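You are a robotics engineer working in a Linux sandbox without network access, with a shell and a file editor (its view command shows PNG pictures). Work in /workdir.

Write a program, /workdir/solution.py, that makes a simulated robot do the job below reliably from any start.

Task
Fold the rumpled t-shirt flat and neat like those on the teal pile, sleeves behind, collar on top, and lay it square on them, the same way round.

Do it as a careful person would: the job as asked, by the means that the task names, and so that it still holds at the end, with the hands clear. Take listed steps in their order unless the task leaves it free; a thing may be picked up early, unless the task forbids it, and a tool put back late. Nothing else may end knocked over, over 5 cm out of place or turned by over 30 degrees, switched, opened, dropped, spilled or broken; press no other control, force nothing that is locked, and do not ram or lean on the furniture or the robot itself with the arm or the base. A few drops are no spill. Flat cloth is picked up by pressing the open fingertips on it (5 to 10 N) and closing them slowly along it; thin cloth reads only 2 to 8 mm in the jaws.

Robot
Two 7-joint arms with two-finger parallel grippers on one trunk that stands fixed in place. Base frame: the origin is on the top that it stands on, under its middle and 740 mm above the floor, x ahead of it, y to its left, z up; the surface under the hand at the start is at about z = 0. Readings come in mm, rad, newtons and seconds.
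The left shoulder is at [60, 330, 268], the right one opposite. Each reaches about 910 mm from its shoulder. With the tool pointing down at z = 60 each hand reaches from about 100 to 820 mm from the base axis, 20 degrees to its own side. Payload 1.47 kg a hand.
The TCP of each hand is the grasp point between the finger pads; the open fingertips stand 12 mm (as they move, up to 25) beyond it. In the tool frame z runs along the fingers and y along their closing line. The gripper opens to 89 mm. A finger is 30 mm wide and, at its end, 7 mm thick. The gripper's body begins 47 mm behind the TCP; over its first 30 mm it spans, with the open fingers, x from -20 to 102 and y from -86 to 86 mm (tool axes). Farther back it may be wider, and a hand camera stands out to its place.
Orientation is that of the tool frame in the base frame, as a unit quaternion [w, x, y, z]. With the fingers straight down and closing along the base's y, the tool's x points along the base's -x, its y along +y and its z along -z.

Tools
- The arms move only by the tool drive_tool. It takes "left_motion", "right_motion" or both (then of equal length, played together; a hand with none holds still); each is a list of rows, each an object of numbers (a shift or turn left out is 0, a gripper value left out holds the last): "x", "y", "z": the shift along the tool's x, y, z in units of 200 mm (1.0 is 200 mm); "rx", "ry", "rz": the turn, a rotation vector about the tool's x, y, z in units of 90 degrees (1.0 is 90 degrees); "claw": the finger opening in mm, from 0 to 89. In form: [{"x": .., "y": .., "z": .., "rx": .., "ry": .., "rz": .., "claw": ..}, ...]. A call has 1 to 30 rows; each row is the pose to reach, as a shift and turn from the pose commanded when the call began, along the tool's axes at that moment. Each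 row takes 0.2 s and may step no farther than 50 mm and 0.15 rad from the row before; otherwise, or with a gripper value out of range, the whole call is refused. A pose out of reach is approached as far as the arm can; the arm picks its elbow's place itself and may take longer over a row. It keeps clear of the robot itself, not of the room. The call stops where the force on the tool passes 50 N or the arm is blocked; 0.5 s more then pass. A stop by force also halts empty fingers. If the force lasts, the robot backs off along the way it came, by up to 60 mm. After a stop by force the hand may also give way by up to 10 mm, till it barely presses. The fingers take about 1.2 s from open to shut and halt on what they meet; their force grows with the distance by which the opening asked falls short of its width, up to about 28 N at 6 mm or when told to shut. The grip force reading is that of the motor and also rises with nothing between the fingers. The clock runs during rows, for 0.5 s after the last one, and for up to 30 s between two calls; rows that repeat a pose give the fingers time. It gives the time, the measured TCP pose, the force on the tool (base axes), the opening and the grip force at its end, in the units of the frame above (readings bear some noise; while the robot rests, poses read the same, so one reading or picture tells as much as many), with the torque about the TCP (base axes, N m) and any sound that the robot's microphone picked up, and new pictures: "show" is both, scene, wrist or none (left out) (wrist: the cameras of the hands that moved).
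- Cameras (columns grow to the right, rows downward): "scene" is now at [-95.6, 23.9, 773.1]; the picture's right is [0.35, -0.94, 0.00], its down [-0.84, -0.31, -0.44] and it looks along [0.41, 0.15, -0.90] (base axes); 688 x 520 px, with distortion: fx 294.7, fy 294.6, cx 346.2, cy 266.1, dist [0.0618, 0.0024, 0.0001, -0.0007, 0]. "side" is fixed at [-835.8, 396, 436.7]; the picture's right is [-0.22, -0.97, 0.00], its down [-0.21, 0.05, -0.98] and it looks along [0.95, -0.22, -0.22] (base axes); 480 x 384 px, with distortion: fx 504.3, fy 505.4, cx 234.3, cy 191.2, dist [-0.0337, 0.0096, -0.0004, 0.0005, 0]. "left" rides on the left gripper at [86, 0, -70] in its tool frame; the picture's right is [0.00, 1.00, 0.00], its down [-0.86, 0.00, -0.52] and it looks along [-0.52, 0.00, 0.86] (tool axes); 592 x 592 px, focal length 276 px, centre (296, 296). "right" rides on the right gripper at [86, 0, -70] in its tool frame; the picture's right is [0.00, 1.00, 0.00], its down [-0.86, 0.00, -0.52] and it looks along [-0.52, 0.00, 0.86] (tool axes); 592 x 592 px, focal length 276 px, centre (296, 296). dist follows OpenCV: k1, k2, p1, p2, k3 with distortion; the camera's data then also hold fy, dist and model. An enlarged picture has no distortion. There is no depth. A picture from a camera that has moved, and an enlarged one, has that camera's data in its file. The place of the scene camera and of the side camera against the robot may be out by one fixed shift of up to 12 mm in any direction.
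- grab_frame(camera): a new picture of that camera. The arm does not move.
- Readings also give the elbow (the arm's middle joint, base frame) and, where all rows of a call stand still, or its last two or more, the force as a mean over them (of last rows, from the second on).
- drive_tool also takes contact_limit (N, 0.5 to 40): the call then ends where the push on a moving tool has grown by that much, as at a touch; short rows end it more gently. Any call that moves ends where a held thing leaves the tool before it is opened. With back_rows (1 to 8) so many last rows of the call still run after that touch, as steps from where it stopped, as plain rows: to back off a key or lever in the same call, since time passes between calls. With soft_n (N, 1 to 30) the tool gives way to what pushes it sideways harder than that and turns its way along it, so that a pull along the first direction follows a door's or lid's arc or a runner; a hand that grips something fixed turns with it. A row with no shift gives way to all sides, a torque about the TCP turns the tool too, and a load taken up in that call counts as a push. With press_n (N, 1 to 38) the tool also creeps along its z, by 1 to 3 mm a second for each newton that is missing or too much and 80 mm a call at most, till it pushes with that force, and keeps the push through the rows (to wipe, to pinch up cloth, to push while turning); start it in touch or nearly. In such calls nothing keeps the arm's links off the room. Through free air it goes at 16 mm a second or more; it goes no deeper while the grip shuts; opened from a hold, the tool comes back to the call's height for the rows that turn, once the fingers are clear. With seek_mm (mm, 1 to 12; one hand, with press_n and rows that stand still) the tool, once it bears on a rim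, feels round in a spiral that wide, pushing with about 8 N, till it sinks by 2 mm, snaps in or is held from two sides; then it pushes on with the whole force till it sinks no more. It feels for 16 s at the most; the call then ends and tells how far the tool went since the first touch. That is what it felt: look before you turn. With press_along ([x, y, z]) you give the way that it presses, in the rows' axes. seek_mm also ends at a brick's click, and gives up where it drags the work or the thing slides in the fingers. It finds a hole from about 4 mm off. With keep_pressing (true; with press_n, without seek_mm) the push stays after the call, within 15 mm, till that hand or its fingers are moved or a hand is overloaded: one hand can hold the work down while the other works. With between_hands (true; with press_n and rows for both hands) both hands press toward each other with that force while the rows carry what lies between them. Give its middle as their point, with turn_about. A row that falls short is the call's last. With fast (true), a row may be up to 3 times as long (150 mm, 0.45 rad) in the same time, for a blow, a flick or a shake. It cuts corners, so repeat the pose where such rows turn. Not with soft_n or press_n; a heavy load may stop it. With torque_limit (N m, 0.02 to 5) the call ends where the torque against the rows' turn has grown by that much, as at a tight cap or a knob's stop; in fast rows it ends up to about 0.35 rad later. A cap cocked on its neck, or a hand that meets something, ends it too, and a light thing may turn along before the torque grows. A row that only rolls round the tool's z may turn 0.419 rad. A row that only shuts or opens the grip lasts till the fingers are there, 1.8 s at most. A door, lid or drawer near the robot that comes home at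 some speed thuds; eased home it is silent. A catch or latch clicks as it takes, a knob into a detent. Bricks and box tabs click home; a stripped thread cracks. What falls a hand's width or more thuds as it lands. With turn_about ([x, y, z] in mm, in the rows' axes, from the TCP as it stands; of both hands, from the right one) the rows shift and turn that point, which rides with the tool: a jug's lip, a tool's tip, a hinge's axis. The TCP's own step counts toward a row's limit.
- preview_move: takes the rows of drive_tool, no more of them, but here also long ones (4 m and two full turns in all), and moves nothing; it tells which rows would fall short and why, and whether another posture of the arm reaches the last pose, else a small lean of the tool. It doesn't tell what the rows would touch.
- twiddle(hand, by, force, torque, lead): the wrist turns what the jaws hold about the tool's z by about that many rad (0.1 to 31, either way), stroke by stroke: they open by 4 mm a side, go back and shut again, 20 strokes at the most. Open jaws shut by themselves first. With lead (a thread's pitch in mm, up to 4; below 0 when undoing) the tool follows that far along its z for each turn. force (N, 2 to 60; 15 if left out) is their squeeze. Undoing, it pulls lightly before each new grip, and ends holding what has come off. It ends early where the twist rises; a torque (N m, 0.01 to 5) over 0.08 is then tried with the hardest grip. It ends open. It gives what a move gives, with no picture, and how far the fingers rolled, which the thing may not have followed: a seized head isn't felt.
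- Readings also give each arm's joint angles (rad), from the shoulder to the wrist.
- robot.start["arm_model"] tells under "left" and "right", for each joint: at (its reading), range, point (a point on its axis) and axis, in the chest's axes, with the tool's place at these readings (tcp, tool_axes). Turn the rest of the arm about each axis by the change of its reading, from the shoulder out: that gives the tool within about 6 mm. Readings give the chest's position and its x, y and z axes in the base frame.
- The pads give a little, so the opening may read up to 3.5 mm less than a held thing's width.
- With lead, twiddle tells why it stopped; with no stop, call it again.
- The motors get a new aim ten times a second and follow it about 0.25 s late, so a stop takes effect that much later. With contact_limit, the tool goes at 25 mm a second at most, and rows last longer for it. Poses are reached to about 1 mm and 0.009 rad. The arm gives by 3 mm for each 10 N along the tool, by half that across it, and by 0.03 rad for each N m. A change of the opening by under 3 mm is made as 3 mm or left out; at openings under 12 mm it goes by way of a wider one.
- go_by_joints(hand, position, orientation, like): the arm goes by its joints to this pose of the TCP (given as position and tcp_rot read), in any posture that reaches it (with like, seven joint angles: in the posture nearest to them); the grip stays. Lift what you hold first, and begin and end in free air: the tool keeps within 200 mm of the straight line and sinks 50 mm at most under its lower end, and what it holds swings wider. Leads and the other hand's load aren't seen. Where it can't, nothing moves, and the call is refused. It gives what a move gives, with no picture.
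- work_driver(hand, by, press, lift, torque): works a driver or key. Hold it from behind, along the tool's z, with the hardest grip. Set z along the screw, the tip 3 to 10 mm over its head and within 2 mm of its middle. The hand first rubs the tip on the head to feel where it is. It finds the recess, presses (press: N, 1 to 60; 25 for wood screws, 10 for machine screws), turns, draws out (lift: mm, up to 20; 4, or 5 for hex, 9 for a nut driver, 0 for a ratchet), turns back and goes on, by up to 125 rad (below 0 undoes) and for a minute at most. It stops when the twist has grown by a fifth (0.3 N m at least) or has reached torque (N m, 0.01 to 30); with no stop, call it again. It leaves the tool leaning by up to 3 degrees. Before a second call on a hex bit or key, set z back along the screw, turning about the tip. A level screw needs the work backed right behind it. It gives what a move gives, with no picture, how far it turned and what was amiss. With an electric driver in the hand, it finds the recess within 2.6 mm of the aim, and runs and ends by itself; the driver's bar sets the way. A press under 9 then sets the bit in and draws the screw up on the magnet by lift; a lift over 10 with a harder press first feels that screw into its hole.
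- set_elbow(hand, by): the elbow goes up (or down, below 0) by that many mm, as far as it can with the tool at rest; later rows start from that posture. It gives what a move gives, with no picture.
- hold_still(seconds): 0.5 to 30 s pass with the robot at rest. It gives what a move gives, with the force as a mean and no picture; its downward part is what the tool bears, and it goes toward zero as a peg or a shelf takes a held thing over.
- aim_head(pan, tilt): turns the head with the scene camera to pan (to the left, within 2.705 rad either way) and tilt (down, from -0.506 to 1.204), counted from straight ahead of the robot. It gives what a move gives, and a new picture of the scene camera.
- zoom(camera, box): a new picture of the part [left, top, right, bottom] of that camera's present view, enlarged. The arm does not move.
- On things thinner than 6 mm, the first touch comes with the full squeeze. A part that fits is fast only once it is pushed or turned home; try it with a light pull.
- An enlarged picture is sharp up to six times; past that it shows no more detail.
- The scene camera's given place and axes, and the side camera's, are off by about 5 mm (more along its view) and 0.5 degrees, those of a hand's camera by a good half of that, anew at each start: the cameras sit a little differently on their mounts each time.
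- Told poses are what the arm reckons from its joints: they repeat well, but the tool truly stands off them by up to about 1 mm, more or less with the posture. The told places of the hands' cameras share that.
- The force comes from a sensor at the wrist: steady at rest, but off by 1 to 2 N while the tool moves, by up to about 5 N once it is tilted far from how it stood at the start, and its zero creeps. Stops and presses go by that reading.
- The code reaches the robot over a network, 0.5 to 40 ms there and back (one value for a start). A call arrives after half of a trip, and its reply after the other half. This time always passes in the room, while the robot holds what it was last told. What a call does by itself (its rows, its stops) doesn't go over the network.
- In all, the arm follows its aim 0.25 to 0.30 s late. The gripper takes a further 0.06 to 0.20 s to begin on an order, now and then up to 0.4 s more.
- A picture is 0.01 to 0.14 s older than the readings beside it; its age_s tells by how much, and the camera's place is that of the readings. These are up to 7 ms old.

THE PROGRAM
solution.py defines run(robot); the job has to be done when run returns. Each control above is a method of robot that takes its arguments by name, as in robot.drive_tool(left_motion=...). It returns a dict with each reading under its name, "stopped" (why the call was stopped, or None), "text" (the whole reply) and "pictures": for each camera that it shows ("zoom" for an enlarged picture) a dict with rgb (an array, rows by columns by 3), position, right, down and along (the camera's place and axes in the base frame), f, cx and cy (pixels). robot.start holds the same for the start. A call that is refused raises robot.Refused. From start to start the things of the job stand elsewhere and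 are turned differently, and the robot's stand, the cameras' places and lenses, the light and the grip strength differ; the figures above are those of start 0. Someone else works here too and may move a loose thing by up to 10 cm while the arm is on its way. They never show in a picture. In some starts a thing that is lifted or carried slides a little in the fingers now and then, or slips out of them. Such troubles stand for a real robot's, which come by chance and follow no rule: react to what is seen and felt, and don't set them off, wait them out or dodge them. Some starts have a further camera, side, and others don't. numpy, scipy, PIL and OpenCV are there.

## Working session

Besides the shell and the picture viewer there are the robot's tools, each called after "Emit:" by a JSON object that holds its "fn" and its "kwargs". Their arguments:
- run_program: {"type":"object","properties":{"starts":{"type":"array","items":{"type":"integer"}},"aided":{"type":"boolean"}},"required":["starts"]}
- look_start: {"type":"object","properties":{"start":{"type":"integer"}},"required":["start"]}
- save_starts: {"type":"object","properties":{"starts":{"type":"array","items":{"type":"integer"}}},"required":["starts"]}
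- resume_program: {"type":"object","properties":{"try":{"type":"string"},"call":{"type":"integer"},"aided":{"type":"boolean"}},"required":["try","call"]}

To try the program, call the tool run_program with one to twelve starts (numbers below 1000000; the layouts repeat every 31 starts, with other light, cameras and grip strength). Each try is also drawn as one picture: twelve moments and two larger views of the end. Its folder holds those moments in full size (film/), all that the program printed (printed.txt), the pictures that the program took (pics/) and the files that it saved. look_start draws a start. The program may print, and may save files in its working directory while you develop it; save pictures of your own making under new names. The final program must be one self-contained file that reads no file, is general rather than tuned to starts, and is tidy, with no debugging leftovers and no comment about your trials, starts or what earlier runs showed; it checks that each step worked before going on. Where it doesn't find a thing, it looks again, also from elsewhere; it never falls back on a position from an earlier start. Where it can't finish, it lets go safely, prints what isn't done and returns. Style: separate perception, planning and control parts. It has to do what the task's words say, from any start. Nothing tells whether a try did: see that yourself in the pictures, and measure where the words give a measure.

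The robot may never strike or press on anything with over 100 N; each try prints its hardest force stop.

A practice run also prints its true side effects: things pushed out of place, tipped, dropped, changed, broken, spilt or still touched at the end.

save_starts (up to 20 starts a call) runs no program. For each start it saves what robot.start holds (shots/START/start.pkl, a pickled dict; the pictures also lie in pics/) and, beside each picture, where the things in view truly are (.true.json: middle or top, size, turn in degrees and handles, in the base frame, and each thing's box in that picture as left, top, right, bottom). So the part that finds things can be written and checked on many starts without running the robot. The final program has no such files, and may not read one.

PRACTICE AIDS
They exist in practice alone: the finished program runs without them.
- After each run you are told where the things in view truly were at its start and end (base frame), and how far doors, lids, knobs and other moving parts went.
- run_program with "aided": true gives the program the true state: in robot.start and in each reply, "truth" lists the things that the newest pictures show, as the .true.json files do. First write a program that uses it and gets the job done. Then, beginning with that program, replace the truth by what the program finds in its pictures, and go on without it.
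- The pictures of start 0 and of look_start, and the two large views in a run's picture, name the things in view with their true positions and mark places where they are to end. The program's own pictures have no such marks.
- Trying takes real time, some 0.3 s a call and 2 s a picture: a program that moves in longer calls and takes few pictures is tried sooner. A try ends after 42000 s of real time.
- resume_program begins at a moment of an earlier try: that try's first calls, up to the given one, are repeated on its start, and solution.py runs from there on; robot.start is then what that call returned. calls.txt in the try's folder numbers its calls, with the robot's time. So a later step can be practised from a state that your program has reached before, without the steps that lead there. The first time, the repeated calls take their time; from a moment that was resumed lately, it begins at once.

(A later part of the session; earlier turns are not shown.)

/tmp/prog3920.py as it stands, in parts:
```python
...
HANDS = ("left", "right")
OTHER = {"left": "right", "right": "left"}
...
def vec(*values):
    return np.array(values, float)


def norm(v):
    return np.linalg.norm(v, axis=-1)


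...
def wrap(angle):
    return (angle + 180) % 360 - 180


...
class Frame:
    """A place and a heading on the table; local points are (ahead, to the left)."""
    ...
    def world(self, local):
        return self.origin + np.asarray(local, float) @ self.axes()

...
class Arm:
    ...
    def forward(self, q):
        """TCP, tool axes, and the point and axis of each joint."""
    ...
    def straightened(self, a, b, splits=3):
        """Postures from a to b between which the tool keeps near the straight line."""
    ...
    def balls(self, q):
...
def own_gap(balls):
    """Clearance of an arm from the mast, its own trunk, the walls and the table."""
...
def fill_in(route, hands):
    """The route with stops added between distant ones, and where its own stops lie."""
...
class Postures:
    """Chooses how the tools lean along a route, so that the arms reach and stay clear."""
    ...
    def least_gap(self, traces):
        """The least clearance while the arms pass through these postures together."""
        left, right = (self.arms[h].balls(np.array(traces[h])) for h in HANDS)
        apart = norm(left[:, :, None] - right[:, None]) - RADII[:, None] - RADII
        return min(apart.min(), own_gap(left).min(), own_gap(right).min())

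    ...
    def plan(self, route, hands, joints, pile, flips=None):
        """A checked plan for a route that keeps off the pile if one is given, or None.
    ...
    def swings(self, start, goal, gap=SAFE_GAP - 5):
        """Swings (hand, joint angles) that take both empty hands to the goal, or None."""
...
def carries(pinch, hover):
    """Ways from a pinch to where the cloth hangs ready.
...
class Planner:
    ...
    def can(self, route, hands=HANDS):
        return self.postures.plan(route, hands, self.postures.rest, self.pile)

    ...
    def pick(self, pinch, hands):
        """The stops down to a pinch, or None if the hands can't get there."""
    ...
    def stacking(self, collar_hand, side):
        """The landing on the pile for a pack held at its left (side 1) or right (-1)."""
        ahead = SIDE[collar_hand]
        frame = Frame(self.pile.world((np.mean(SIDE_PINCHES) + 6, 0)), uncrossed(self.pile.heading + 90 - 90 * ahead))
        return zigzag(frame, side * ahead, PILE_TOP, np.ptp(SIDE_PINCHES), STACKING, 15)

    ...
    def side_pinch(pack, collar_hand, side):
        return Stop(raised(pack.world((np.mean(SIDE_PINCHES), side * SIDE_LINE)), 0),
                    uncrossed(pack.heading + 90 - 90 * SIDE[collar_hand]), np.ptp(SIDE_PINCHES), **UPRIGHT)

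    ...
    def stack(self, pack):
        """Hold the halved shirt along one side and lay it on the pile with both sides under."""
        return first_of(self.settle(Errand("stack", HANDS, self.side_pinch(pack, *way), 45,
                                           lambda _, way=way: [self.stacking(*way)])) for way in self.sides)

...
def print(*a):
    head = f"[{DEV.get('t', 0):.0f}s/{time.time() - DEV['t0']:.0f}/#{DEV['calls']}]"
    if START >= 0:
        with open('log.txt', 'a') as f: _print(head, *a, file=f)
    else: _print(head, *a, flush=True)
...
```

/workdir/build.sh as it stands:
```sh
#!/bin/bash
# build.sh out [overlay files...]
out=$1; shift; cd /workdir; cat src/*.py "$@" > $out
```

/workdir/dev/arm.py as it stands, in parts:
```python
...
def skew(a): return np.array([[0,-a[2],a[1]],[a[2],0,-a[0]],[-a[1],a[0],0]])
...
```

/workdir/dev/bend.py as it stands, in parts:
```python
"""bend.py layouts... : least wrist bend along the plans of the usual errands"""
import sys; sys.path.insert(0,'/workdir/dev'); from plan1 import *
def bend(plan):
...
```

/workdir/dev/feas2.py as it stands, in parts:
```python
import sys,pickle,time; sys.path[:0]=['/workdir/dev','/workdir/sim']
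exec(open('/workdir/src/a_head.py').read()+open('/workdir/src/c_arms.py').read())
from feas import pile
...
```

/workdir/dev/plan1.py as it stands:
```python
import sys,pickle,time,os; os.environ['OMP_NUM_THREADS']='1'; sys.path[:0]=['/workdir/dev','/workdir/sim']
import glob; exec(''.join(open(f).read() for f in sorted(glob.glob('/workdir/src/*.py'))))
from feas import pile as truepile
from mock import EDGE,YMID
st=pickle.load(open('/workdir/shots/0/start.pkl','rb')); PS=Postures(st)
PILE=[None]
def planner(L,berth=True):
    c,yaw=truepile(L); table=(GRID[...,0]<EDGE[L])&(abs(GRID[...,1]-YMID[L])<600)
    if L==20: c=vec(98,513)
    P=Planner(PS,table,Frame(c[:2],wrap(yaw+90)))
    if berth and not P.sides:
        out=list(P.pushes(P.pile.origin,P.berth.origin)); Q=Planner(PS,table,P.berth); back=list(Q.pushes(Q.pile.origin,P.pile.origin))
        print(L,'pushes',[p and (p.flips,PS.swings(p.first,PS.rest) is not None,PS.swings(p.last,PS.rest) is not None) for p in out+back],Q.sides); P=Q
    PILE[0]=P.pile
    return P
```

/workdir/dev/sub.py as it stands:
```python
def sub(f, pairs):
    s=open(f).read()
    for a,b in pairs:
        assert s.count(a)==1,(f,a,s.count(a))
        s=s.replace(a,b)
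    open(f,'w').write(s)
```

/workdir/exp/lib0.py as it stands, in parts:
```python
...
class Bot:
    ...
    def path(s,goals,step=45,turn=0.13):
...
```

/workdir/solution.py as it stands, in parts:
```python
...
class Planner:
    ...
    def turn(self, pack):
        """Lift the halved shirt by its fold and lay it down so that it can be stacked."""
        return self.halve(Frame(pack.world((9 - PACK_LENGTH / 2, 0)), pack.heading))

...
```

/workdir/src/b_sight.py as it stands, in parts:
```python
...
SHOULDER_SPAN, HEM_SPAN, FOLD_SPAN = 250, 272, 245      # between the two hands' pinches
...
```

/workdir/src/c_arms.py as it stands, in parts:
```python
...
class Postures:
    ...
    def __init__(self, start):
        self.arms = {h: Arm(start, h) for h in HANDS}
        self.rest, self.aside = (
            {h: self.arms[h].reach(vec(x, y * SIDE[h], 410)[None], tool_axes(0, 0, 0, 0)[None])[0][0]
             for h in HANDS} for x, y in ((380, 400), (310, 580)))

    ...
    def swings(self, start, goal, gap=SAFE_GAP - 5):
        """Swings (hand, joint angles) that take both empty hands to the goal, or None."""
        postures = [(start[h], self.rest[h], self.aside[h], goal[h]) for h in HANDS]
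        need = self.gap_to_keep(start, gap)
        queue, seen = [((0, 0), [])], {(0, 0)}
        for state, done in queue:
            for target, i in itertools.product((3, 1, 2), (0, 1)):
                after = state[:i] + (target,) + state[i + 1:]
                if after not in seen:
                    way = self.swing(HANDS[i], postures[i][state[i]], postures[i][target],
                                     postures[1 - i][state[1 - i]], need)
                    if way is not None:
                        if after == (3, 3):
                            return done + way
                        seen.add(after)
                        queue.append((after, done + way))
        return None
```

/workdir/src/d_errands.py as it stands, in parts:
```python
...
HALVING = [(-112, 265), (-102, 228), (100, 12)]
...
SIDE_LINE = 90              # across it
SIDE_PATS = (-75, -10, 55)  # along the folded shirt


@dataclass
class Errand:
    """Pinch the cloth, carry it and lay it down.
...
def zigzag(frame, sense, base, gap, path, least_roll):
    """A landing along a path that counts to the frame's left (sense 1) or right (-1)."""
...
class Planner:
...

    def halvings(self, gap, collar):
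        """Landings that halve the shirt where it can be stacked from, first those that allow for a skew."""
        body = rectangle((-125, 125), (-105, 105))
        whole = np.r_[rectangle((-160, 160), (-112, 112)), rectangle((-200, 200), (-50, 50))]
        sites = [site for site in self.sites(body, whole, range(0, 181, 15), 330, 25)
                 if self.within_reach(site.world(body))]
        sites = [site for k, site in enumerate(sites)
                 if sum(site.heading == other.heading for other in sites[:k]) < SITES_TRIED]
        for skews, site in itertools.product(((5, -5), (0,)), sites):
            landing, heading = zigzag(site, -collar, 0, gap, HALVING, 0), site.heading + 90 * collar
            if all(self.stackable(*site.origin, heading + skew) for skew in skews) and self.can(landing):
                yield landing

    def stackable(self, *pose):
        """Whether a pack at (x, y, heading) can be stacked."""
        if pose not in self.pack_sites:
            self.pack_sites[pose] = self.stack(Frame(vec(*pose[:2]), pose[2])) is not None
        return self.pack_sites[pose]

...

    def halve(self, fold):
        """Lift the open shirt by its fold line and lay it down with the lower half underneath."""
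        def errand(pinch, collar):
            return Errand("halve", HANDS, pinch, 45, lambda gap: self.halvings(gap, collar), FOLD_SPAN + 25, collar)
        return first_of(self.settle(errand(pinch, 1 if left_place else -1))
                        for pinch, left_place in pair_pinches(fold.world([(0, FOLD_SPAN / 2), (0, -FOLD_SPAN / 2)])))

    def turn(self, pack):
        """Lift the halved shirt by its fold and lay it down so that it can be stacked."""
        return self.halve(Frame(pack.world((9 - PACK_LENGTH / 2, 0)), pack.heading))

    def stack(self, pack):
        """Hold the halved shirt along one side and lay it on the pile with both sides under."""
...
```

```bash
cd /workdir; cat > dev/why12.py <<'E'
import sys; sys.path.insert(0,'/workdir/dev'); from plan1 import *
import builtins
P=planner(26); print(P.pile, P.sides)
_t=Postures.track
def track(self,poses,joints):
    r=_t(self,poses,joints); LOG.append(f'{r[0]}/{len(poses)}'); return r
Postures.track=track
for x,y,h in ((330,245,-15),(330,245,-17),(324,246,-14),(315,246,-18),(330,270,-15)):
    for way in P.sides:
        LOG=[]
        pinch=P.side_pinch(Frame(vec(x,y),h),*way); pick=P.pick(pinch,HANDS); out=f'pick {pick is not None} {LOG}'
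        if pick:
            landing=P.stacking(*way)
            for carry in carries(pinch,replace(landing[0],gap=pinch.gap)):
                LOG=[]; route=pick+carry+landing; plan=P.can(route); out+=f' | {fill_in(route,HANDS)[1]} {LOG} {plan and [PS.swings(e,PS.rest) is not None for e in (plan.first,plan.last)]}'
        print(x,y,h,way,out,flush=True)
E
timeout 550 python dev/why12.py
```

```text
Frame(origin=array([ 242., -106.]), heading=5.0) [('left', 1), ('right', 1)]
330 245 -15 ('left', 1) pick True ['3/3'] | [0, 1, 2, 5, 9, 10, 11, 13, 14, 15, 16, 17] ['3/18', '18/18'] [False, True]
330 245 -15 ('right', 1) pick False []
330 245 -17 ('left', 1) pick True ['3/3'] | [0, 1, 2, 5, 9, 10, 11, 13, 14, 15, 16, 17] ['18/18'] [True, True]
330 245 -17 ('right', 1) pick False []
324 246 -14 ('left', 1) pick True ['3/3'] | [0, 1, 2, 5, 9, 10, 11, 13, 14, 15, 16, 17] ['3/18', '18/18'] [False, True]
324 246 -14 ('right', 1) pick False []
315 246 -18 ('left', 1) pick True ['3/3'] | [0, 1, 2, 5, 9, 10, 11, 13, 14, 15, 16, 17] ['18/18'] [False, True]
315 246 -18 ('right', 1) pick False []
330 270 -15 ('left', 1) pick False []
330 270 -15 ('right', 1) pick False []
```

```bash
cd /workdir; cat > dev/why12.py <<'E'
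import sys; sys.path.insert(0,'/workdir/dev'); from plan1 import *
P=planner(26); print(P.pile, P.sides)
np.set_printoptions(precision=2,suppress=True,linewidth=200)
for x,y,h in ((330,245,-15),(330,245,-17),(315,246,-18)):
    way=P.sides[0]
    pinch=P.side_pinch(Frame(vec(x,y),h),*way); pick=P.pick(pinch,HANDS)
    landing=P.stacking(*way); carry=carries(pinch,replace(landing[0],gap=pinch.gap))[0]
    plan=P.can(pick+carry+landing); print(pinch.centre,pinch.heading,plan.flips,plan.first)
    print(' gap at first',PS.least_gap({h:[plan.first[h]] for h in HANDS}))
    for hand in HANDS:
        arm=PS.arms[hand]
        for name,goal in (('rest',PS.rest[hand]),('aside',PS.aside[hand])):
            for way_ in (arm.straightened(plan.first[hand],goal),np.linspace(plan.first[hand],goal,4)):
                trace=np.concatenate([np.linspace(a,b,8) for a,b in zip(way_,way_[1:])])
                print('  ',hand,name,round(arm.forward(trace)[0][:,2].min()),round(own_gap(arm.balls(trace)).min()),round(PS.least_gap({hand:trace,OTHER[hand]:[plan.first[OTHER[hand]]]})))
E
timeout 550 python dev/why12.py
```

```text
Frame(origin=array([ 242., -106.]), heading=5.0) [('left', 1), ('right', 1)]
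[328.18 338.66   0.  ] -15 {'left': 0, 'right': 0} {'left': array([ 0.07, -0.13,  0.  ,  2.25, -0.04,  1.22, -0.17]), 'right': array([1.29, 0.52, 0.  , 1.64, 0.46, 0.51, 1.14])}
 gap at first 50.882005883132194
   left rest 194 50 41
   left rest 194 50 41
   left aside 194 66 25
   left aside 194 69 25
   right rest 191 -1 -1
   right rest 191 11 4
   right aside 191 -63 -63
   right aside 191 -57 -57
[331.45 338.67   0.  ] -17 {'left': 0, 'right': 1} {'left': array([-0.19,  0.07, -0.  ,  2.08,  0.35,  1.45, -0.66]), 'right': array([ 1.19,  0.74,  0.  ,  1.18,  0.51,  1.05, -1.93])}
 gap at first 43.573052839702115
   left rest 191 50 43
   left rest 191 50 43
   left aside 191 58 24
   left aside 191 58 24
   right rest 192 12 12
   right rest 192 50 33
   right aside 192 -49 -49
   right aside 192 -15 -15
[318.08 339.63   0.  ] -18 {'left': 0, 'right': 0} {'left': array([-0.19,  0.03, -0.  ,  2.13,  0.34,  1.45, -0.68]), 'right': array([1.28, 0.69, 0.  , 1.25, 0.25, 0.95, 1.45])}
 gap at first 51.803832556096154
   left rest 191 50 50
   left rest 191 50 50
   left aside 191 72 33
   left aside 191 71 33
   right rest 194 13 13
   right rest 194 3 3
   right aside 194 -54 -54
   right aside 194 -67 -67
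```

```bash
cd /workdir; cp -r src old/src_v12; cat > /tmp/e1.py <<'E'
import sys; sys.path.insert(0,'/workdir/dev'); from sub import sub
sub('src/c_arms.py',[("""        self.rest, self.aside = (
""","""        self.rest, self.aside, self.ahead = (
"""),("for x, y in ((380, 400), (310, 580)))","for x, y in ((380, 400), (310, 580), (390, 30)))"),
("postures = [(start[h], self.rest[h], self.aside[h], goal[h]) for h in HANDS]","postures = [(start[h], self.rest[h], self.aside[h], goal[h], self.ahead[h]) for h in HANDS]"),
("itertools.product((3, 1, 2), (0, 1))","itertools.product((3, 1, 2, 4), (0, 1))")])
E
cat dev/sub.py; python /tmp/e1.py; cat > dev/why12.py <<'E'
import sys; sys.path.insert(0,'/workdir/dev'); from plan1 import *
P=planner(26); print(P.pile, P.sides)
for x,y in ((330,245),(324,246),(315,246),(330,255),(330,220),(330,270),(350,245)):
    row=''; t=time.time()
    for h in range(-27,-2,2):
        row+=str(int(P.stack(Frame(vec(x,y),h)) is not None))
    print(x,y,row,round(time.time()-t),flush=True)
E
timeout 550 python dev/why12.py
```

```text
def sub(f, pairs):
    s=open(f).read()
    for a,b in pairs:
        assert s.count(a)==1,(f,a,s.count(a))
        s=s.replace(a,b)
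    open(f,'w').write(s)
Frame(origin=array([ 242., -106.]), heading=5.0) [('left', 1), ('right', 1)]
330 245 0011111111111 24
324 246 0111111111111 25
315 246 1111111111111 27
330 255 0000001111111 16
330 220 1111111111111 20
330 270 0000000000110 6
350 245 0000011111111 15
```

```bash
cd /workdir; cat > /tmp/e2.py <<'E'
import sys; sys.path.insert(0,'/workdir/dev'); from sub import sub
sub('src/d_errands.py',[
('''    def halvings(self, gap, collar):
        """Landings that halve the shirt where it can be stacked from, first those that allow for a skew."""
''','''    def halvings(self, gap, collar, dead_end):
        """Landings that halve the shirt where it can be stacked from, first those that leave most room for error.

        The dead end, if there is one, is a pack that could not be stacked.
        """
'''),
('''        for skews, site in itertools.product(((5, -5), (0,)), sites):
            landing, heading = zigzag(site, -collar, 0, gap, HALVING, 0), site.heading + 90 * collar
            if all(self.stackable(*site.origin, heading + skew) for skew in skews) and self.can(landing):
                yield landing
''','''        for errors, site in itertools.product(PACK_ERRORS, sites):
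            landing, heading = zigzag(site, -collar, 0, gap, HALVING, 0), site.heading + 90 * collar
            if dead_end and norm(site.origin - dead_end.origin) < 35 and abs(wrap(heading - dead_end.heading)) < 10:
                continue
            packs = ((*site.world((aside, 0)), heading + skew) for aside, skew in errors)
            if all(self.stackable(*pack) for pack in packs) and self.can(landing):
                yield landing
'''),
('''    def halve(self, fold):
''','''    def halve(self, fold, dead_end=None):
'''),
('''            return Errand("halve", HANDS, pinch, 45, lambda gap: self.halvings(gap, collar), FOLD_SPAN + 25, collar)
''','''            return Errand("halve", HANDS, pinch, 45, lambda gap: self.halvings(gap, collar, dead_end),
                          FOLD_SPAN + 25, collar)
'''),
("pack.heading))\n\n    def stack(self","pack.heading), pack)\n\n    def stack(self"),
('''SIDE_PATS = (-75, -10, 55)  # along the folded shirt
''','''SIDE_PATS = (-75, -10, 55)  # along the folded shirt

# Errors (sideways, of heading) with which a pack may come to lie, from many down to none.
PACK_ERRORS = ([(0, 0), (8, 5), (-8, -5), (8, -5), (-8, 5)], [(0, 0), (0, 5), (0, -5)], [(0, 0)])
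''')])
E
python /tmp/e2.py; echo >> src/b_sight.py; tail -c 60 src/b_sight.py | od -c | tail -3; tail -c 30 src/c_arms.py | od -c | tail -3
(timeout 570 python dev/bend.py 26 2 0 7 > /tmp/b1.txt 2>&1 &) ; timeout 570 python dev/bend.py 4 13 1 19 > /tmp/b2.txt 2>&1; sleep 5; cat /tmp/b1.txt /tmp/b2.txt
```

```text
0000040   e   "   )  \n                                   r   e   t   u
0000060   r   n       f   a   u   l   t   s  \n  \n  \n
0000074
0000000   +       w   a   y   )   )  \n                                
0000020   r   e   t   u   r   n       N   o   n   e  \n  \n  \n
0000036
26 [ 242. -106.] 5 2 halve [368. 245.] 90 0.43/2 stack 0.55/1 | halve [330. 245.] 90 0.43/0 stack 0.27/17 83s
2 [318. 348.] -180 1 halve [330.  10.] 90 0.45/2 stack -0.62/5 | halve [330.  10.] 90 0.47/2 stack 0.30/1 41s
0 [239. -53.] 6 3 halve [330. 304.] 90 0.43/3 stack 0.68/5 | halve [330. 304.] 105 0.44/0 stack 0.31/11 56s
7 [ 268. -238.] 19 2 halve [330. 128.] 90 0.46/3 stack 0.38/4 | halve [330. 128.] 90 0.56/0 stack 0.33/14 33s
4 [285. 296.] 174 2 halve [ 311. -128.] 0 0.38/6 stack 0.29/4 | halve [330. -49.] 90 0.46/1 stack 0.42/5 561s
```

```bash
cd /workdir; cat /tmp/b1.txt /tmp/b2.txt; diff -r old/src_v12 src; pgrep -af python | head
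```

```text
26 [ 242. -106.] 5 2 halve [368. 245.] 90 0.43/2 stack 0.55/1 | halve [330. 245.] 90 0.43/0 stack 0.27/17 83s
2 [318. 348.] -180 1 halve [330.  10.] 90 0.45/2 stack -0.62/5 | halve [330.  10.] 90 0.47/2 stack 0.30/1 41s
0 [239. -53.] 6 3 halve [330. 304.] 90 0.43/3 stack 0.68/5 | halve [330. 304.] 105 0.44/0 stack 0.31/11 56s
7 [ 268. -238.] 19 2 halve [330. 128.] 90 0.46/3 stack 0.38/4 | halve [330. 128.] 90 0.56/0 stack 0.33/14 33s
4 [285. 296.] 174 2 halve [ 311. -128.] 0 0.38/6 stack 0.29/4 | halve [330. -49.] 90 0.46/1 stack 0.42/5 561s
diff -r old/src_v12/b_sight.py src/b_sight.py
378a379
> 
diff -r old/src_v12/c_arms.py src/c_arms.py
228c228
<         self.rest, self.aside = (
---
>         self.rest, self.aside, self.ahead = (
230c230
<              for h in HANDS} for x, y in ((380, 400), (310, 580)))
---
>              for h in HANDS} for x, y in ((380, 400), (310, 580), (390, 30)))
371c371
<         postures = [(start[h], self.rest[h], self.aside[h], goal[h]) for h in HANDS]
---
>         postures = [(start[h], self.rest[h], self.aside[h], goal[h], self.ahead[h]) for h in HANDS]
375c375
<             for target, i in itertools.product((3, 1, 2), (0, 1)):
---
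>             for target, i in itertools.product((3, 1, 2, 4), (0, 1)):
diff -r old/src_v12/d_errands.py src/d_errands.py
23a24,26
> # Errors (sideways, of heading) with which a pack may come to lie, from many down to none.
> PACK_ERRORS = ([(0, 0), (8, 5), (-8, -5), (8, -5), (-8, 5)], [(0, 0), (0, 5), (0, -5)], [(0, 0)])
> 
221,222c224,228
<     def halvings(self, gap, collar):
<         """Landings that halve the shirt where it can be stacked from, first those that allow for a skew."""
---
>     def halvings(self, gap, collar, dead_end):
>         """Landings that halve the shirt where it can be stacked from, first those that leave most room for error.
> 
>         The dead end, if there is one, is a pack that could not be stacked.
>         """
229c235
<         for skews, site in itertools.product(((5, -5), (0,)), sites):
---
>         for errors, site in itertools.product(PACK_ERRORS, sites):
231c237,240
<             if all(self.stackable(*site.origin, heading + skew) for skew in skews) and self.can(landing):
---
>             if dead_end and norm(site.origin - dead_end.origin) < 35 and abs(wrap(heading - dead_end.heading)) < 10:
>                 continue
>             packs = ((*site.world((aside, 0)), heading + skew) for aside, skew in errors)
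>             if all(self.stackable(*pack) for pack in packs) and self.can(landing):
277c286
<     def halve(self, fold):
---
>     def halve(self, fold, dead_end=None):
280c289,290
<             return Errand("halve", HANDS, pinch, 45, lambda gap: self.halvings(gap, collar), FOLD_SPAN + 25, collar)
---
>             return Errand("halve", HANDS, pinch, 45, lambda gap: self.halvings(gap, collar, dead_end),
>                           FOLD_SPAN + 25, collar)
286c296
<         return self.halve(Frame(pack.world((9 - PACK_LENGTH / 2, 0)), pack.heading))
---
>         return self.halve(Frame(pack.world((9 - PACK_LENGTH / 2, 0)), pack.heading), pack)
```

```bash
cd /workdir; cat > /tmp/e3.py <<'E'
import sys; sys.path.insert(0,'/workdir/dev'); from sub import sub
sub('src/d_errands.py',[
('''        for errors, site in itertools.product(PACK_ERRORS, sites):
            landing, heading = zigzag(site, -collar, 0, gap, HALVING, 0), site.heading + 90 * collar
''','''        handy = [site for site in sites if abs(site.heading - 90) <= 15]
        for errors, site in [(e, s) for e, some in zip(PACK_ERRORS, (handy, sites, sites)) for s in some]:
            landing, heading = zigzag(site, -collar, 0, gap, HALVING, 0), site.heading + 90 * collar
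''')])
E
python /tmp/e3.py
mkdir -p /tmp/oldw; sed "s#/workdir/src/#/workdir/old/src_v12/#" dev/plan1.py > /tmp/oldw/plan1.py; sed "s#sys.path.insert(0,'/workdir/dev'); from plan1#sys.path.insert(0,'/tmp/oldw'); from plan1#" dev/bend.py > /tmp/oldw/bend.py
(timeout 560 python /tmp/oldw/bend.py 4 13 19 1 > /tmp/b1.txt 2>&1 &) ; timeout 560 python dev/bend.py 4 13 19 1 > /tmp/b2.txt 2>&1; sleep 3; cat /tmp/b1.txt; echo; cat /tmp/b2.txt
```

```text
4 [285. 296.] 174 2 halve [311. -49.] 105 0.42/2 stack -0.78/13 | halve [330. -49.] 90 0.46/1 stack 0.42/5 77s
13 [264. 410.] -162 1 halve [330.  10.] 90 0.45/2 stack 0.03/10 | halve [330.  10.] 90 0.47/2 stack 0.30/1 24s
19 [ 275. -250.] 6 2 halve [330. 108.] 90 0.43/2 stack 0.48/1 | halve [330.  69.] 150 0.44/5 stack 0.21/3 325s
1 [ 290. -231.] 2 2 halve [330. 108.] 90 0.43/2 stack 0.40/1 | halve [330. 108.] 90 0.44/0 stack 0.35/12 28s

4 [285. 296.] 174 2 halve [311. -49.] 105 0.42/2 stack -0.78/13 | halve [330. -49.] 90 0.46/1 stack 0.42/5 403s
13 [264. 410.] -162 1 halve [330.  10.] 90 0.45/2 stack 0.03/10 | halve [330.  10.] 90 0.47/2 stack 0.30/1 38s
```

```bash
cd /workdir; cat > /tmp/e4.py <<'E'
import sys; sys.path.insert(0,'/workdir/dev'); from sub import sub
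sub('src/d_errands.py',[
('''        handy = [site for site in sites if abs(site.heading - 90) <= 15]
        for errors, site in [(e, s) for e, some in zip(PACK_ERRORS, (handy, sites, sites)) for s in some]:
''','''        for skews, site in itertools.product(((0, 5, -5), (0,)), sites):
'''),
('''            packs = ((*site.world((aside, 0)), heading + skew) for aside, skew in errors)
            if all(self.stackable(*pack) for pack in packs) and self.can(landing):
''','''            if all(self.stackable(*site.origin, heading + skew) for skew in skews) and self.can(landing):
'''),
('''first those that leave most room for error.''','''first those that allow for a skew.'''),
('''
# Errors (sideways, of heading) with which a pack may come to lie, from many down to none.
PACK_ERRORS = ([(0, 0), (8, 5), (-8, -5), (8, -5), (-8, 5)], [(0, 0), (0, 5), (0, -5)], [(0, 0)])
''','')])
E
python /tmp/e4.py; diff -r old/src_v12 src
(timeout 570 python dev/runmock.py 26 "rounds=5,lg=20,state=ctl.flat((380,250),0,True)" > /tmp/b1.txt 2>&1 &) ; timeout 560 python dev/bend.py 26 4 19 > /tmp/b2.txt 2>&1; sleep 3; cut -c1-220 /tmp/b1.txt | tail -30; echo; cat /tmp/b2.txt
```

```text
diff -r old/src_v12/b_sight.py src/b_sight.py
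378a379
> 
diff -r old/src_v12/c_arms.py src/c_arms.py
228c228
<         self.rest, self.aside = (
---
>         self.rest, self.aside, self.ahead = (
230c230
<              for h in HANDS} for x, y in ((380, 400), (310, 580)))
---
>              for h in HANDS} for x, y in ((380, 400), (310, 580), (390, 30)))
371c371
<         postures = [(start[h], self.rest[h], self.aside[h], goal[h]) for h in HANDS]
---
>         postures = [(start[h], self.rest[h], self.aside[h], goal[h], self.ahead[h]) for h in HANDS]
375c375
<             for target, i in itertools.product((3, 1, 2), (0, 1)):
---
>             for target, i in itertools.product((3, 1, 2, 4), (0, 1)):
diff -r old/src_v12/d_errands.py src/d_errands.py
221,222c221,225
<     def halvings(self, gap, collar):
<         """Landings that halve the shirt where it can be stacked from, first those that allow for a skew."""
---
>     def halvings(self, gap, collar, dead_end):
>         """Landings that halve the shirt where it can be stacked from, first those that allow for a skew.
> 
>         The dead end, if there is one, is a pack that could not be stacked.
>         """
229c232
<         for skews, site in itertools.product(((5, -5), (0,)), sites):
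---
>         for skews, site in itertools.product(((0, 5, -5), (0,)), sites):
230a234,235
>             if dead_end and norm(site.origin - dead_end.origin) < 35 and abs(wrap(heading - dead_end.heading)) < 10:
>                 continue
277c282
<     def halve(self, fold):
---
>     def halve(self, fold, dead_end=None):
280c285,286
<             return Errand("halve", HANDS, pinch, 45, lambda gap: self.halvings(gap, collar), FOLD_SPAN + 25, collar)
---
>             return Errand("halve", HANDS, pinch, 45, lambda gap: self.halvings(gap, collar, dead_end),
>                           FOLD_SPAN + 25, collar)
286c292
<         return self.halve(Frame(pack.world((9 - PACK_LENGTH / 2, 0)), pack.heading))
---
>         return self.halve(Frame(pack.world((9 - PACK_LENGTH / 2, 0)), pack.heading), pack)
[88s/47/#56] ERRAND halve -1 ('left', 'right') pinch [310. 227.   0.] 91 245 landing [438. 216. 265.] [233. 271.  12.] 75 {'left': 0, 'right': 0}
[101s/51/#63]    pinched l: [309. 349.   3.] z=[-0.  0. -1.] o=4.2 F=[-0.1, 0.1, 6.9] r: [311. 105.   3.] z=[-0. -0. -1.] o=3.9 F=[-0.1, -0.2, 7.3]
[104s/53/#64]    held l: [470. 335. 263.] z=[-0.  0. -1.] o=4.2 F=[-0.6, 0.3, 0.1] r: [406.  98. 263.] z=[-0. -0. -1.] o=3.9 F=[0.1, 0.4, -0.4]
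[104s/53/#65]    stopped: stopped: contact limit
[105s/54/#66]    held l: [470. 333. 263.] z=[ 0.  0. -1.] o=4.2 F=[-0.1, -0.2, 0.2] r: [407.  99. 263.] z=[-0. -0. -1.] o=3.9 F=[-0.0, 0.3, 0.1]
[105s/54/#66]       fitted [438. 216. 265.] [233. 271.  12.] 75 242
[106s/54/#67]    held l: [470. 333. 265.] z=[ 0.  0. -1.] o=4.2 F=[-0.0, 0.1, -0.0] r: [407.  99. 265.] z=[-0. -0. -1.] o=3.9 F=[-0.0, 0.3, -0.4]
[107s/55/#68]    held l: [460. 336. 228.] z=[ 0.  0. -1.] o=4.2 F=[-0.2, 0.3, -0.3] r: [397. 102. 228.] z=[-0. -0. -1.] o=3.9 F=[0.4, 0.1, -0.0]
[110s/57/#69]    held l: [265. 388.  12.] z=[-0.11 -0.39 -0.91] o=4.2 F=[-0.2, 0.2, -0.3] r: [202. 154.  12.] z=[-0. -0. -1.] o=3.9 F=[-0.2, 0.0, 0.1]
[121s/59/#76] shirt (picture 9) at [313. 260.] area 842 seen 1.00 len 484
[121s/59/#76]       truth {'own_corners': [[409.0, 394.0, 2.0], [336.0, 83.0, 2.0], [278.0, 57.0, 2.0], [387.0, 494.0, 2.0]], 'neck': [423.0, 222.0, 2.0], 'top_z': 22}
[121s/59/#76]       print_in [100.0, -3.0]
[121s/59/#76]       pack ([324.0, 246.0], -14)
[130s/63/#82] pile (array([ 242.2, -105.6]), np.float64(5.4), [('left', 1), ('right', 1)]) []
[130s/64/#82] Step: stack
[130s/64/#82] ERRAND stack 0 ('left', 'right') pinch [320. 340.   0.] -14 140 landing [214. -23. 422.] [215. -33.  56.] 5 {'left': 0, 'right': 0}
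[139s/67/#89]    pinched l: [388. 323.   9.] z=[-0.4   0.1  -0.91] o=5.2 F=[0.1, 0.2, 6.8] r: [252. 356.   3.] z=[-0.  0. -1.] o=7.3 F=[-0.1, -0.1, 6.4]
[143s/69/#91]    held l: [388. 323.   9.] z=[-0.4   0.1  -0.91] o=6.5 F=[0.1, 0.2, 7.1] r: [252. 356.   3.] z=[-0.  0. -1.] o=7.3 F=[-0.5, 0.4, 6.8]
[143s/69/#91]    pinched l: [388. 323.   9.] z=[-0.4   0.1  -0.91] o=6.5 F=[0.1, 0.2, 7.1] r: [252. 356.   3.] z=[-0.  0. -1.] o=7.3 F=[-0.5, 0.4, 6.8]
[148s/72/#92]    held l: [284. -16. 420.] z=[-0.18 -0.27 -0.94] o=6.5 F=[-2.5, -0.5, 0.0] r: [145. -29. 420.] z=[ 0.18  0.27 -0.94] o=7.3 F=[1.6, 0.5, -0.1]
[149s/73/#93]    held l: [284. -16. 422.] z=[-0.18 -0.27 -0.94] o=6.5 F=[-1.6, -0.3, -0.1] r: [145. -30. 422.] z=[ 0.18  0.27 -0.94] o=7.3 F=[2.5, 0.2, 0.1]
[150s/73/#94]    held l: [286. -36. 372.] z=[-0.38 -0.27 -0.88] o=6.5 F=[-2.6, -0.7, 0.0] r: [146. -49. 372.] z=[ 0.21  0.02 -0.98] o=7.3 F=[2.5, 0.0, 0.0]
[153s/75/#96]    held l: [ 302. -205.  202.] z=[-0.4  -0.04 -0.91] o=6.5 F=[0.1, -0.2, 0.2] r: [ 162. -219.  202.] z=[ 0.05 -0.5  -0.87] o=7.3 F=[-0.3, -0.0, 0.0]
[154s/77/#97]    held l: [ 293. -116.  134.] z=[-0.4  -0.04 -0.91] o=6.5 F=[0.2, 0.6, -0.3] r: [ 154. -129.  134.] z=[ 0.05 -0.5  -0.87] o=7.3 F=[-0.3, -0.1, 0.2]
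[156s/78/#98]    held l: [285. -26.  56.] z=[-0.38 -0.27 -0.88] o=6.5 F=[-0.1, -0.3, 0.1] r: [145. -39.  56.] z=[ 0.05 -0.5  -0.87] o=7.3 F=[-0.1, 0.1, 0.0]
[195s/93/#121] STACKED [] {'name': 'teal t-shirt', 'centre': [225.0, -112.0, 53.0], 'own_corners': [[287.0, -83.0, 48.0], [261.0, -95.0, 47.0], [223.0, -49.0, 44.0], [245.0, -158.0, 55.0]], 'neck': [345.0, -112.0, 44.0],
[195s/93/#121]    seen extent [-121. -106.] [117.  95.] prints [array([-19., -13.])]
[195s/93/#121]    local corners [[-231.0, 128.0]] neck [102. -16.] own [[47.0, 18.0], [20.0, 9.0], [-14.0, 58.0], [-2.0, -52.0]]
[195s/93/#121] The shirt lies folded on the pile.
{'x': (1, 11), 'y': (-11, 5), 'z': (31, 71), 'neck': [15.0, 102.0, 44.0]}

26 [ 242. -106.] 5 2 halve [330. 245.] 75 0.43/1 stack 0.51/3 | halve [330. 245.] 90 0.43/0 stack 0.27/17 27s
4 [285. 296.] 174 2 halve [311. -49.] 105 0.42/2 stack -0.78/13 | halve [330. -49.] 90 0.46/1 stack 0.42/5 61s
19 [ 275. -250.] 6 2 halve [330. 108.] 90 0.43/2 stack 0.48/1 | halve [330.  69.] 150 0.44/5 stack 0.21/3 252s
```

```bash
cd /workdir; ./build.sh solution.py; python -m pyflakes solution.py 2>/dev/null; python -c "import ast;ast.parse(open('solution.py').read())"; awk 'length>120' solution.py | wc -l; grep -n "DEV\|overlay\|open(" solution.py; cp solution.py old/solution_024.py; cp -r src old/src_v13
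cat > dev/why12.py <<'E'
import sys; sys.path.insert(0,'/workdir/dev'); from bend import *
P=planner(26); pack=Frame(vec(330,262),-15); t=time.time(); print(P.stack(pack) is not None)
e=P.turn(pack); print(e and (mid(e),e.collar), time.time()-t)
E
timeout 300 python dev/why12.py
```

```text
0
False
(Frame(origin=array([311.        , 264.90566038]), heading=0), -1) 25.20225214958191
```

Emit:
{"fn": "run_program", "kwargs": {"starts": [351,356,358,365,369,370,345,343,341,360,367,371]}}

```text
start 351: the program ran to its end; ended at 419 s after 220 calls; force stops 0; side effects: none; picture: runs/024_start351/film.png
truly, at the start (base frame, mm): teal t-shirt middle [306.0, -203.0, 26.0], its own corners (two of the hem, then the upper outer ends) [[287.0, -199.0, 1.0], [329.0, -251.0, 1.0], [356.0, -284.0, 5.0], [230.0, -139.0, 1.0]], the middle of its top edge [322.0, -317.0, 1.0], 24% lying open; folded teal t-shirt middle [185.0, 136.0, 31.0], turned 93.0 degrees; folded teal t-shirt middle [184.0, 144.0, 10.0], turned 90.0 degrees
truly, at the end (base frame, mm): teal t-shirt middle [191.0, 134.0, 56.0], its own corners (two of the hem, then the upper outer ends) [[85.0, 83.0, 43.0], [126.0, 113.0, 43.0], [175.0, 100.0, 43.0], [162.0, 174.0, 57.0]], the middle of its top edge [82.0, 127.0, 43.0], 26% lying open; folded teal t-shirt middle [185.0, 136.0, 31.0], turned 93.0 degrees; folded teal t-shirt middle [184.0, 144.0, 10.0], turned 90.0 degrees
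Step: draw out
Step: spread
Step: lay
Step: halve
Step: stack
The shirt lies folded on the pile.

start 356: the program ran to its end; ended at 1761 s after 840 calls; force stops 0; side effects: none; picture: runs/024_start356/film.png
truly, at the start (base frame, mm): teal t-shirt middle [267.0, -299.0, 26.0], its own corners (two of the hem, then the upper outer ends) [[251.0, -289.0, 1.0], [273.0, -352.0, 1.0], [287.0, -392.0, 5.0], [217.0, -213.0, 1.0]], the middle of its top edge [245.0, -411.0, 1.0], 23% lying open; folded teal t-shirt middle [229.0, 46.0, 31.0], turned 114.0 degrees; folded teal t-shirt middle [227.0, 55.0, 10.0], turned 112.0 degrees
truly, at the end (base frame, mm): teal t-shirt middle [225.0, 46.0, 56.0], its own corners (two of the hem, then the upper outer ends) [[159.0, -41.0, 43.0], [153.0, 6.0, 43.0], [161.0, 31.0, 43.0], [202.0, 75.0, 62.0]], the middle of its top edge [134.0, -3.0, 54.0], 26% lying open; folded teal t-shirt middle [229.0, 46.0, 31.0], turned 114.0 degrees; folded teal t-shirt middle [227.0, 55.0, 10.0], turned 112.0 degrees
Step: draw out
Step: spread
Step: lay
Step: halve
Step: stack
Folding again: the shirt sticks out over the pile
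Step: draw out
A step went wrong: a hand has no cloth
Step: draw out
Step: spread
Step: draw out
Step: spread
Step: lay
Step: draw out
Step: spread
Step: lay
Step: lay
Step: lay
Step: lay
Step: draw out
Step: spread
Step: lay
Step: lay
Step: halve
Step: draw out
Step: spread
Step: lay
Step: halve
Step: stack
The shirt lies folded on the pile.

start 358: the program ran to its end; ended at 1285 s after 611 calls; force stops 0; side effects: none; picture: runs/024_start358/film.png
truly, at the start (base frame, mm): teal t-shirt middle [252.0, -140.0, 26.0], its own corners (two of the hem, then the upper outer ends) [[233.0, -137.0, 1.0], [278.0, -186.0, 1.0], [307.0, -217.0, 5.0], [172.0, -81.0, 1.0]], the middle of its top edge [275.0, -252.0, 1.0], 24% lying open; folded teal t-shirt middle [282.0, 148.0, 31.0], turned 68.0 degrees; folded teal t-shirt middle [288.0, 151.0, 10.0], turned 66.0 degrees
truly, at the end (base frame, mm): teal t-shirt middle [293.0, 139.0, 54.0], its own corners (two of the hem, then the upper outer ends) [[185.0, 132.0, 46.0], [248.0, 173.0, 43.0], [275.0, 117.0, 43.0], [272.0, 195.0, 51.0]], the middle of its top edge [180.0, 166.0, 43.0], 29% lying open; folded teal t-shirt middle [282.0, 148.0, 31.0], turned 68.0 degrees; folded teal t-shirt middle [288.0, 151.0, 10.0], turned 66.0 degrees
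Step: draw out
Step: spread
Step: lay
Step: halve
Step: stack
A step went wrong: stopped in row 1 (right hand): the arm was blocked (upper arm on something outside); the commanded pose is now the measured one
Step: draw out
Step: draw out
Step: draw out
Step: spread
Step: lay
Step: lay
Step: halve
Step: draw out
Step: spread
Step: draw out
Step: spread
Step: lay
Step: lay
Step: halve
Step: stack
Not done: the shirt sticks out over the pile

start 365: the program ran to its end; ended at 413 s after 200 calls; force stops 0; side effects: none; picture: runs/024_start365/film.png
truly, at the start (base frame, mm): teal t-shirt middle [303.0, -200.0, 26.0], its own corners (two of the hem, then the upper outer ends) [[285.0, -195.0, 1.0], [322.0, -250.0, 1.0], [346.0, -285.0, 5.0], [232.0, -131.0, 1.0]], the middle of its top edge [311.0, -315.0, 1.0], 24% lying open; folded teal t-shirt middle [205.0, 105.0, 31.0], turned 80.0 degrees; folded teal t-shirt middle [208.0, 117.0, 10.0], turned 77.0 degrees
truly, at the end (base frame, mm): teal t-shirt middle [210.0, 107.0, 54.0], its own corners (two of the hem, then the upper outer ends) [[87.0, 95.0, 43.0], [143.0, 101.0, 43.0], [189.0, 75.0, 43.0], [191.0, 140.0, 64.0]], the middle of its top edge [103.0, 116.0, 47.0], 28% lying open; folded teal t-shirt middle [205.0, 105.0, 31.0], turned 79.0 degrees; folded teal t-shirt middle [208.0, 117.0, 10.0], turned 77.0 degrees
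Step: draw out
Step: spread
Step: lay
Step: halve
Step: stack
The shirt lies folded on the pile.

start 369: the program ran to its end; ended at 382 s after 214 calls; force stops 0; side effects: none; picture: runs/024_start369/film.png
truly, at the start (base frame, mm): teal t-shirt middle [242.0, 7.0, 26.0], its own corners (two of the hem, then the upper outer ends) [[227.0, 18.0, 1.0], [242.0, -47.0, 1.0], [253.0, -88.0, 5.0], [200.0, 96.0, 1.0]], the middle of its top edge [209.0, -104.0, 1.0], 24% lying open; folded teal t-shirt middle [328.0, 222.0, 31.0], turned 89.0 degrees; folded teal t-shirt middle [330.0, 232.0, 10.0], turned 86.0 degrees
truly, at the end (base frame, mm): teal t-shirt middle [332.0, 224.0, 54.0], its own corners (two of the hem, then the upper outer ends) [[230.0, 207.0, 43.0], [235.0, 238.0, 43.0], [306.0, 210.0, 42.0], [319.0, 262.0, 58.0]], the middle of its top edge [226.0, 222.0, 53.0], 27% lying open; folded teal t-shirt middle [326.0, 223.0, 31.0], turned 90.0 degrees; folded teal t-shirt middle [329.0, 232.0, 10.0], turned 86.0 degrees
Step: draw out
Step: spread
Step: lay
Step: halve
Step: stack
The shirt lies folded on the pile.

start 370: the program ran to its end; ended at 1117 s after 570 calls; force stops 0; side effects: none; picture: runs/024_start370/film.png
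truly, at the start (base frame, mm): teal t-shirt middle [257.0, -202.0, 26.0], its own corners (two of the hem, then the upper outer ends) [[243.0, -189.0, 1.0], [251.0, -255.0, 1.0], [257.0, -297.0, 5.0], [226.0, -109.0, 1.0]], the middle of its top edge [211.0, -308.0, 1.0], 24% lying open; folded teal t-shirt middle [240.0, 135.0, 31.0], turned 103.0 degrees; folded teal t-shirt middle [238.0, 137.0, 10.0], turned 101.0 degrees
truly, at the end (base frame, mm): teal t-shirt middle [243.0, 143.0, 56.0], its own corners (two of the hem, then the upper outer ends) [[152.0, 107.0, 43.0], [177.0, 99.0, 43.0], [270.0, 124.0, 43.0], [200.0, 172.0, 55.0]], the middle of its top edge [133.0, 139.0, 53.0], 25% lying open; folded teal t-shirt middle [238.0, 135.0, 31.0], turned 105.0 degrees; folded teal t-shirt middle [237.0, 137.0, 10.0], turned 101.0 degrees
Step: draw out
Step: spread
Step: lay
Step: halve
Step: stack
Folding again: the shirt sticks out over the pile
Step: draw out
Step: spread
Step: draw out
Step: spread
Step: lay
Step: draw out
A step went wrong: an arm fell short
Step: lay
Step: lay
Step: lay
Step: halve
Step: stack
The shirt lies folded on the pile.

start 345: the program ran to its end; ended at 503 s after 279 calls; force stops 0; side effects: none; picture: runs/024_start345/film.png
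truly, at the start (base frame, mm): teal t-shirt middle [231.0, -17.0, 26.0], its own corners (two of the hem, then the upper outer ends) [[213.0, -13.0, 1.0], [255.0, -65.0, 1.0], [282.0, -97.0, 5.0], [155.0, 46.0, 1.0]], the middle of its top edge [249.0, -131.0, 1.0], 24% lying open; folded teal t-shirt middle [285.0, 296.0, 31.0], turned 84.0 degrees; folded teal t-shirt middle [287.0, 309.0, 10.0], turned 82.0 degrees
truly, at the end (base frame, mm): teal t-shirt middle [290.0, 296.0, 54.0], its own corners (two of the hem, then the upper outer ends) [[168.0, 264.0, 43.0], [207.0, 308.0, 43.0], [258.0, 258.0, 43.0], [276.0, 322.0, 51.0]], the middle of its top edge [186.0, 310.0, 48.0], 28% lying open; folded teal t-shirt middle [285.0, 295.0, 31.0], turned 84.0 degrees; folded teal t-shirt middle [287.0, 309.0, 10.0], turned 82.0 degrees
Step: draw out
Step: spread
Step: lay
Step: halve
Step: halve
Step: stack
The shirt lies folded on the pile.

start 343: the program ran to its end; ended at 402 s after 204 calls; force stops 0; side effects: none; picture: runs/024_start343/film.png
truly, at the start (base frame, mm): teal t-shirt middle [298.0, 14.0, 26.0], its own corners (two of the hem, then the upper outer ends) [[284.0, 27.0, 1.0], [293.0, -40.0, 1.0], [299.0, -81.0, 5.0], [266.0, 107.0, 1.0]], the middle of its top edge [253.0, -92.0, 1.0], 24% lying open; folded teal t-shirt middle [318.0, 348.0, 31.0], turned 90.0 degrees; folded teal t-shirt middle [320.0, 357.0, 10.0], turned 88.0 degrees
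truly, at the end (base frame, mm): teal t-shirt middle [321.0, 348.0, 54.0], its own corners (two of the hem, then the upper outer ends) [[226.0, 340.0, 49.0], [229.0, 406.0, 43.0], [340.0, 324.0, 43.0], [264.0, 390.0, 54.0]], the middle of its top edge [219.0, 345.0, 53.0], 28% lying open; folded teal t-shirt middle [318.0, 348.0, 31.0], turned 90.0 degrees; folded teal t-shirt middle [320.0, 357.0, 10.0], turned 88.0 degrees
Step: draw out
Step: spread
Step: lay
Step: halve
Step: stack
The shirt lies folded on the pile.

start 341: the program ran to its end; ended at 884 s after 405 calls; force stops 0; side effects: none; picture: runs/024_start341/film.png
truly, at the start (base frame, mm): teal t-shirt middle [209.0, 155.0, 26.0], its own corners (two of the hem, then the upper outer ends) [[226.0, 147.0, 1.0], [194.0, 206.0, 1.0], [173.0, 243.0, 5.0], [273.0, 79.0, 1.0]], the middle of its top edge [212.0, 270.0, 1.0], 24% lying open; folded teal t-shirt middle [239.0, -53.0, 31.0], turned -84.0 degrees; folded teal t-shirt middle [241.0, -58.0, 10.0], turned -87.0 degrees
truly, at the end (base frame, mm): teal t-shirt middle [229.0, -50.0, 53.0], its own corners (two of the hem, then the upper outer ends) [[344.0, -23.0, 43.0], [303.0, -37.0, 43.0], [229.0, -4.0, 43.0], [240.0, -99.0, 52.0]], the middle of its top edge [344.0, -33.0, 48.0], 28% lying open; folded teal t-shirt middle [243.0, -53.0, 31.0], turned -82.0 degrees; folded teal t-shirt middle [242.0, -58.0, 10.0], turned -87.0 degrees
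Step: draw out
Step: spread
Step: lay
Step: lay
Step: halve
Step: stack
Folding again: the shirt sticks out over the pile
Step: draw out
Step: spread
Step: lay
Step: lay
Step: halve
Step: stack
The shirt lies folded on the pile.

start 360: the program ran to its end; ended at 379 s after 201 calls; force stops 0; side effects: none; picture: runs/024_start360/film.png
truly, at the start (base frame, mm): teal t-shirt middle [209.0, 2.0, 26.0], its own corners (two of the hem, then the upper outer ends) [[224.0, -10.0, 1.0], [207.0, 55.0, 1.0], [195.0, 95.0, 5.0], [253.0, -87.0, 1.0]], the middle of its top edge [239.0, 113.0, 1.0], 24% lying open; folded teal t-shirt middle [275.0, -250.0, 31.0], turned -84.0 degrees; folded teal t-shirt middle [277.0, -254.0, 10.0], turned -86.0 degrees
truly, at the end (base frame, mm): teal t-shirt middle [261.0, -256.0, 54.0], its own corners (two of the hem, then the upper outer ends) [[312.0, -215.0, 60.0], [334.0, -254.0, 43.0], [272.0, -215.0, 43.0], [309.0, -273.0, 57.0]], the middle of its top edge [375.0, -244.0, 43.0], 28% lying open; folded teal t-shirt middle [275.0, -250.0, 31.0], turned -84.0 degrees; folded teal t-shirt middle [277.0, -254.0, 10.0], turned -86.0 degrees
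Step: draw out
Step: spread
Step: lay
Step: halve
Step: stack
The shirt lies folded on the pile.

start 367: the program ran to its end; ended at 1050 s after 502 calls; force stops 0; side effects: none; picture: runs/024_start367/film.png
truly, at the start (base frame, mm): teal t-shirt middle [215.0, 167.0, 26.0], its own corners (two of the hem, then the upper outer ends) [[231.0, 158.0, 1.0], [207.0, 220.0, 1.0], [191.0, 259.0, 5.0], [268.0, 84.0, 1.0]], the middle of its top edge [232.0, 281.0, 1.0], 24% lying open; folded teal t-shirt middle [242.0, -106.0, 31.0], turned -85.0 degrees; folded teal t-shirt middle [244.0, -111.0, 10.0], turned -88.0 degrees
truly, at the end (base frame, mm): teal t-shirt middle [232.0, -111.0, 53.0], its own corners (two of the hem, then the upper outer ends) [[338.0, -76.0, 52.0], [302.0, -104.0, 43.0], [238.0, -74.0, 43.0], [267.0, -133.0, 58.0]], the middle of its top edge [336.0, -91.0, 55.0], 29% lying open; folded teal t-shirt middle [243.0, -106.0, 31.0], turned -85.0 degrees; folded teal t-shirt middle [244.0, -111.0, 10.0], turned -88.0 degrees
Step: draw out
Step: spread
Step: draw out
Step: spread
Step: draw out
Step: spread
Step: lay
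Step: halve
Step: stack
Folding again: the shirt sticks out over the pile
Step: draw out
Step: spread
Step: draw out
Step: spread
Step: draw out
Step: spread
Step: lay
Step: halve
Step: stack
The shirt lies folded on the pile.

start 371: the program ran to its end; ended at 441 s after 256 calls; force stops 0; side effects: none; picture: runs/024_start371/film.png
truly, at the start (base frame, mm): teal t-shirt middle [296.0, 214.0, 26.0], its own corners (two of the hem, then the upper outer ends) [[277.0, 215.0, 1.0], [325.0, 169.0, 1.0], [356.0, 140.0, 5.0], [212.0, 267.0, 1.0]], the middle of its top edge [327.0, 103.0, 1.0], 24% lying open; folded teal t-shirt middle [265.0, 497.0, 31.0], turned 121.0 degrees; folded teal t-shirt middle [263.0, 508.0, 10.0], turned 119.0 degrees
truly, at the end (base frame, mm): teal t-shirt middle [272.0, 505.0, 55.0], its own corners (two of the hem, then the upper outer ends) [[235.0, 433.0, 59.0], [197.0, 455.0, 44.0], [250.0, 457.0, 43.0], [248.0, 527.0, 58.0]], the middle of its top edge [190.0, 434.0, 52.0], 28% lying open; folded teal t-shirt middle [262.0, 494.0, 31.0], turned 127.0 degrees; folded teal t-shirt middle [263.0, 497.0, 10.0], turned 126.0 degrees
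Step: draw out
Step: spread
Step: lay
Step: halve
Step: stack
The shirt lies folded on the pile.
```

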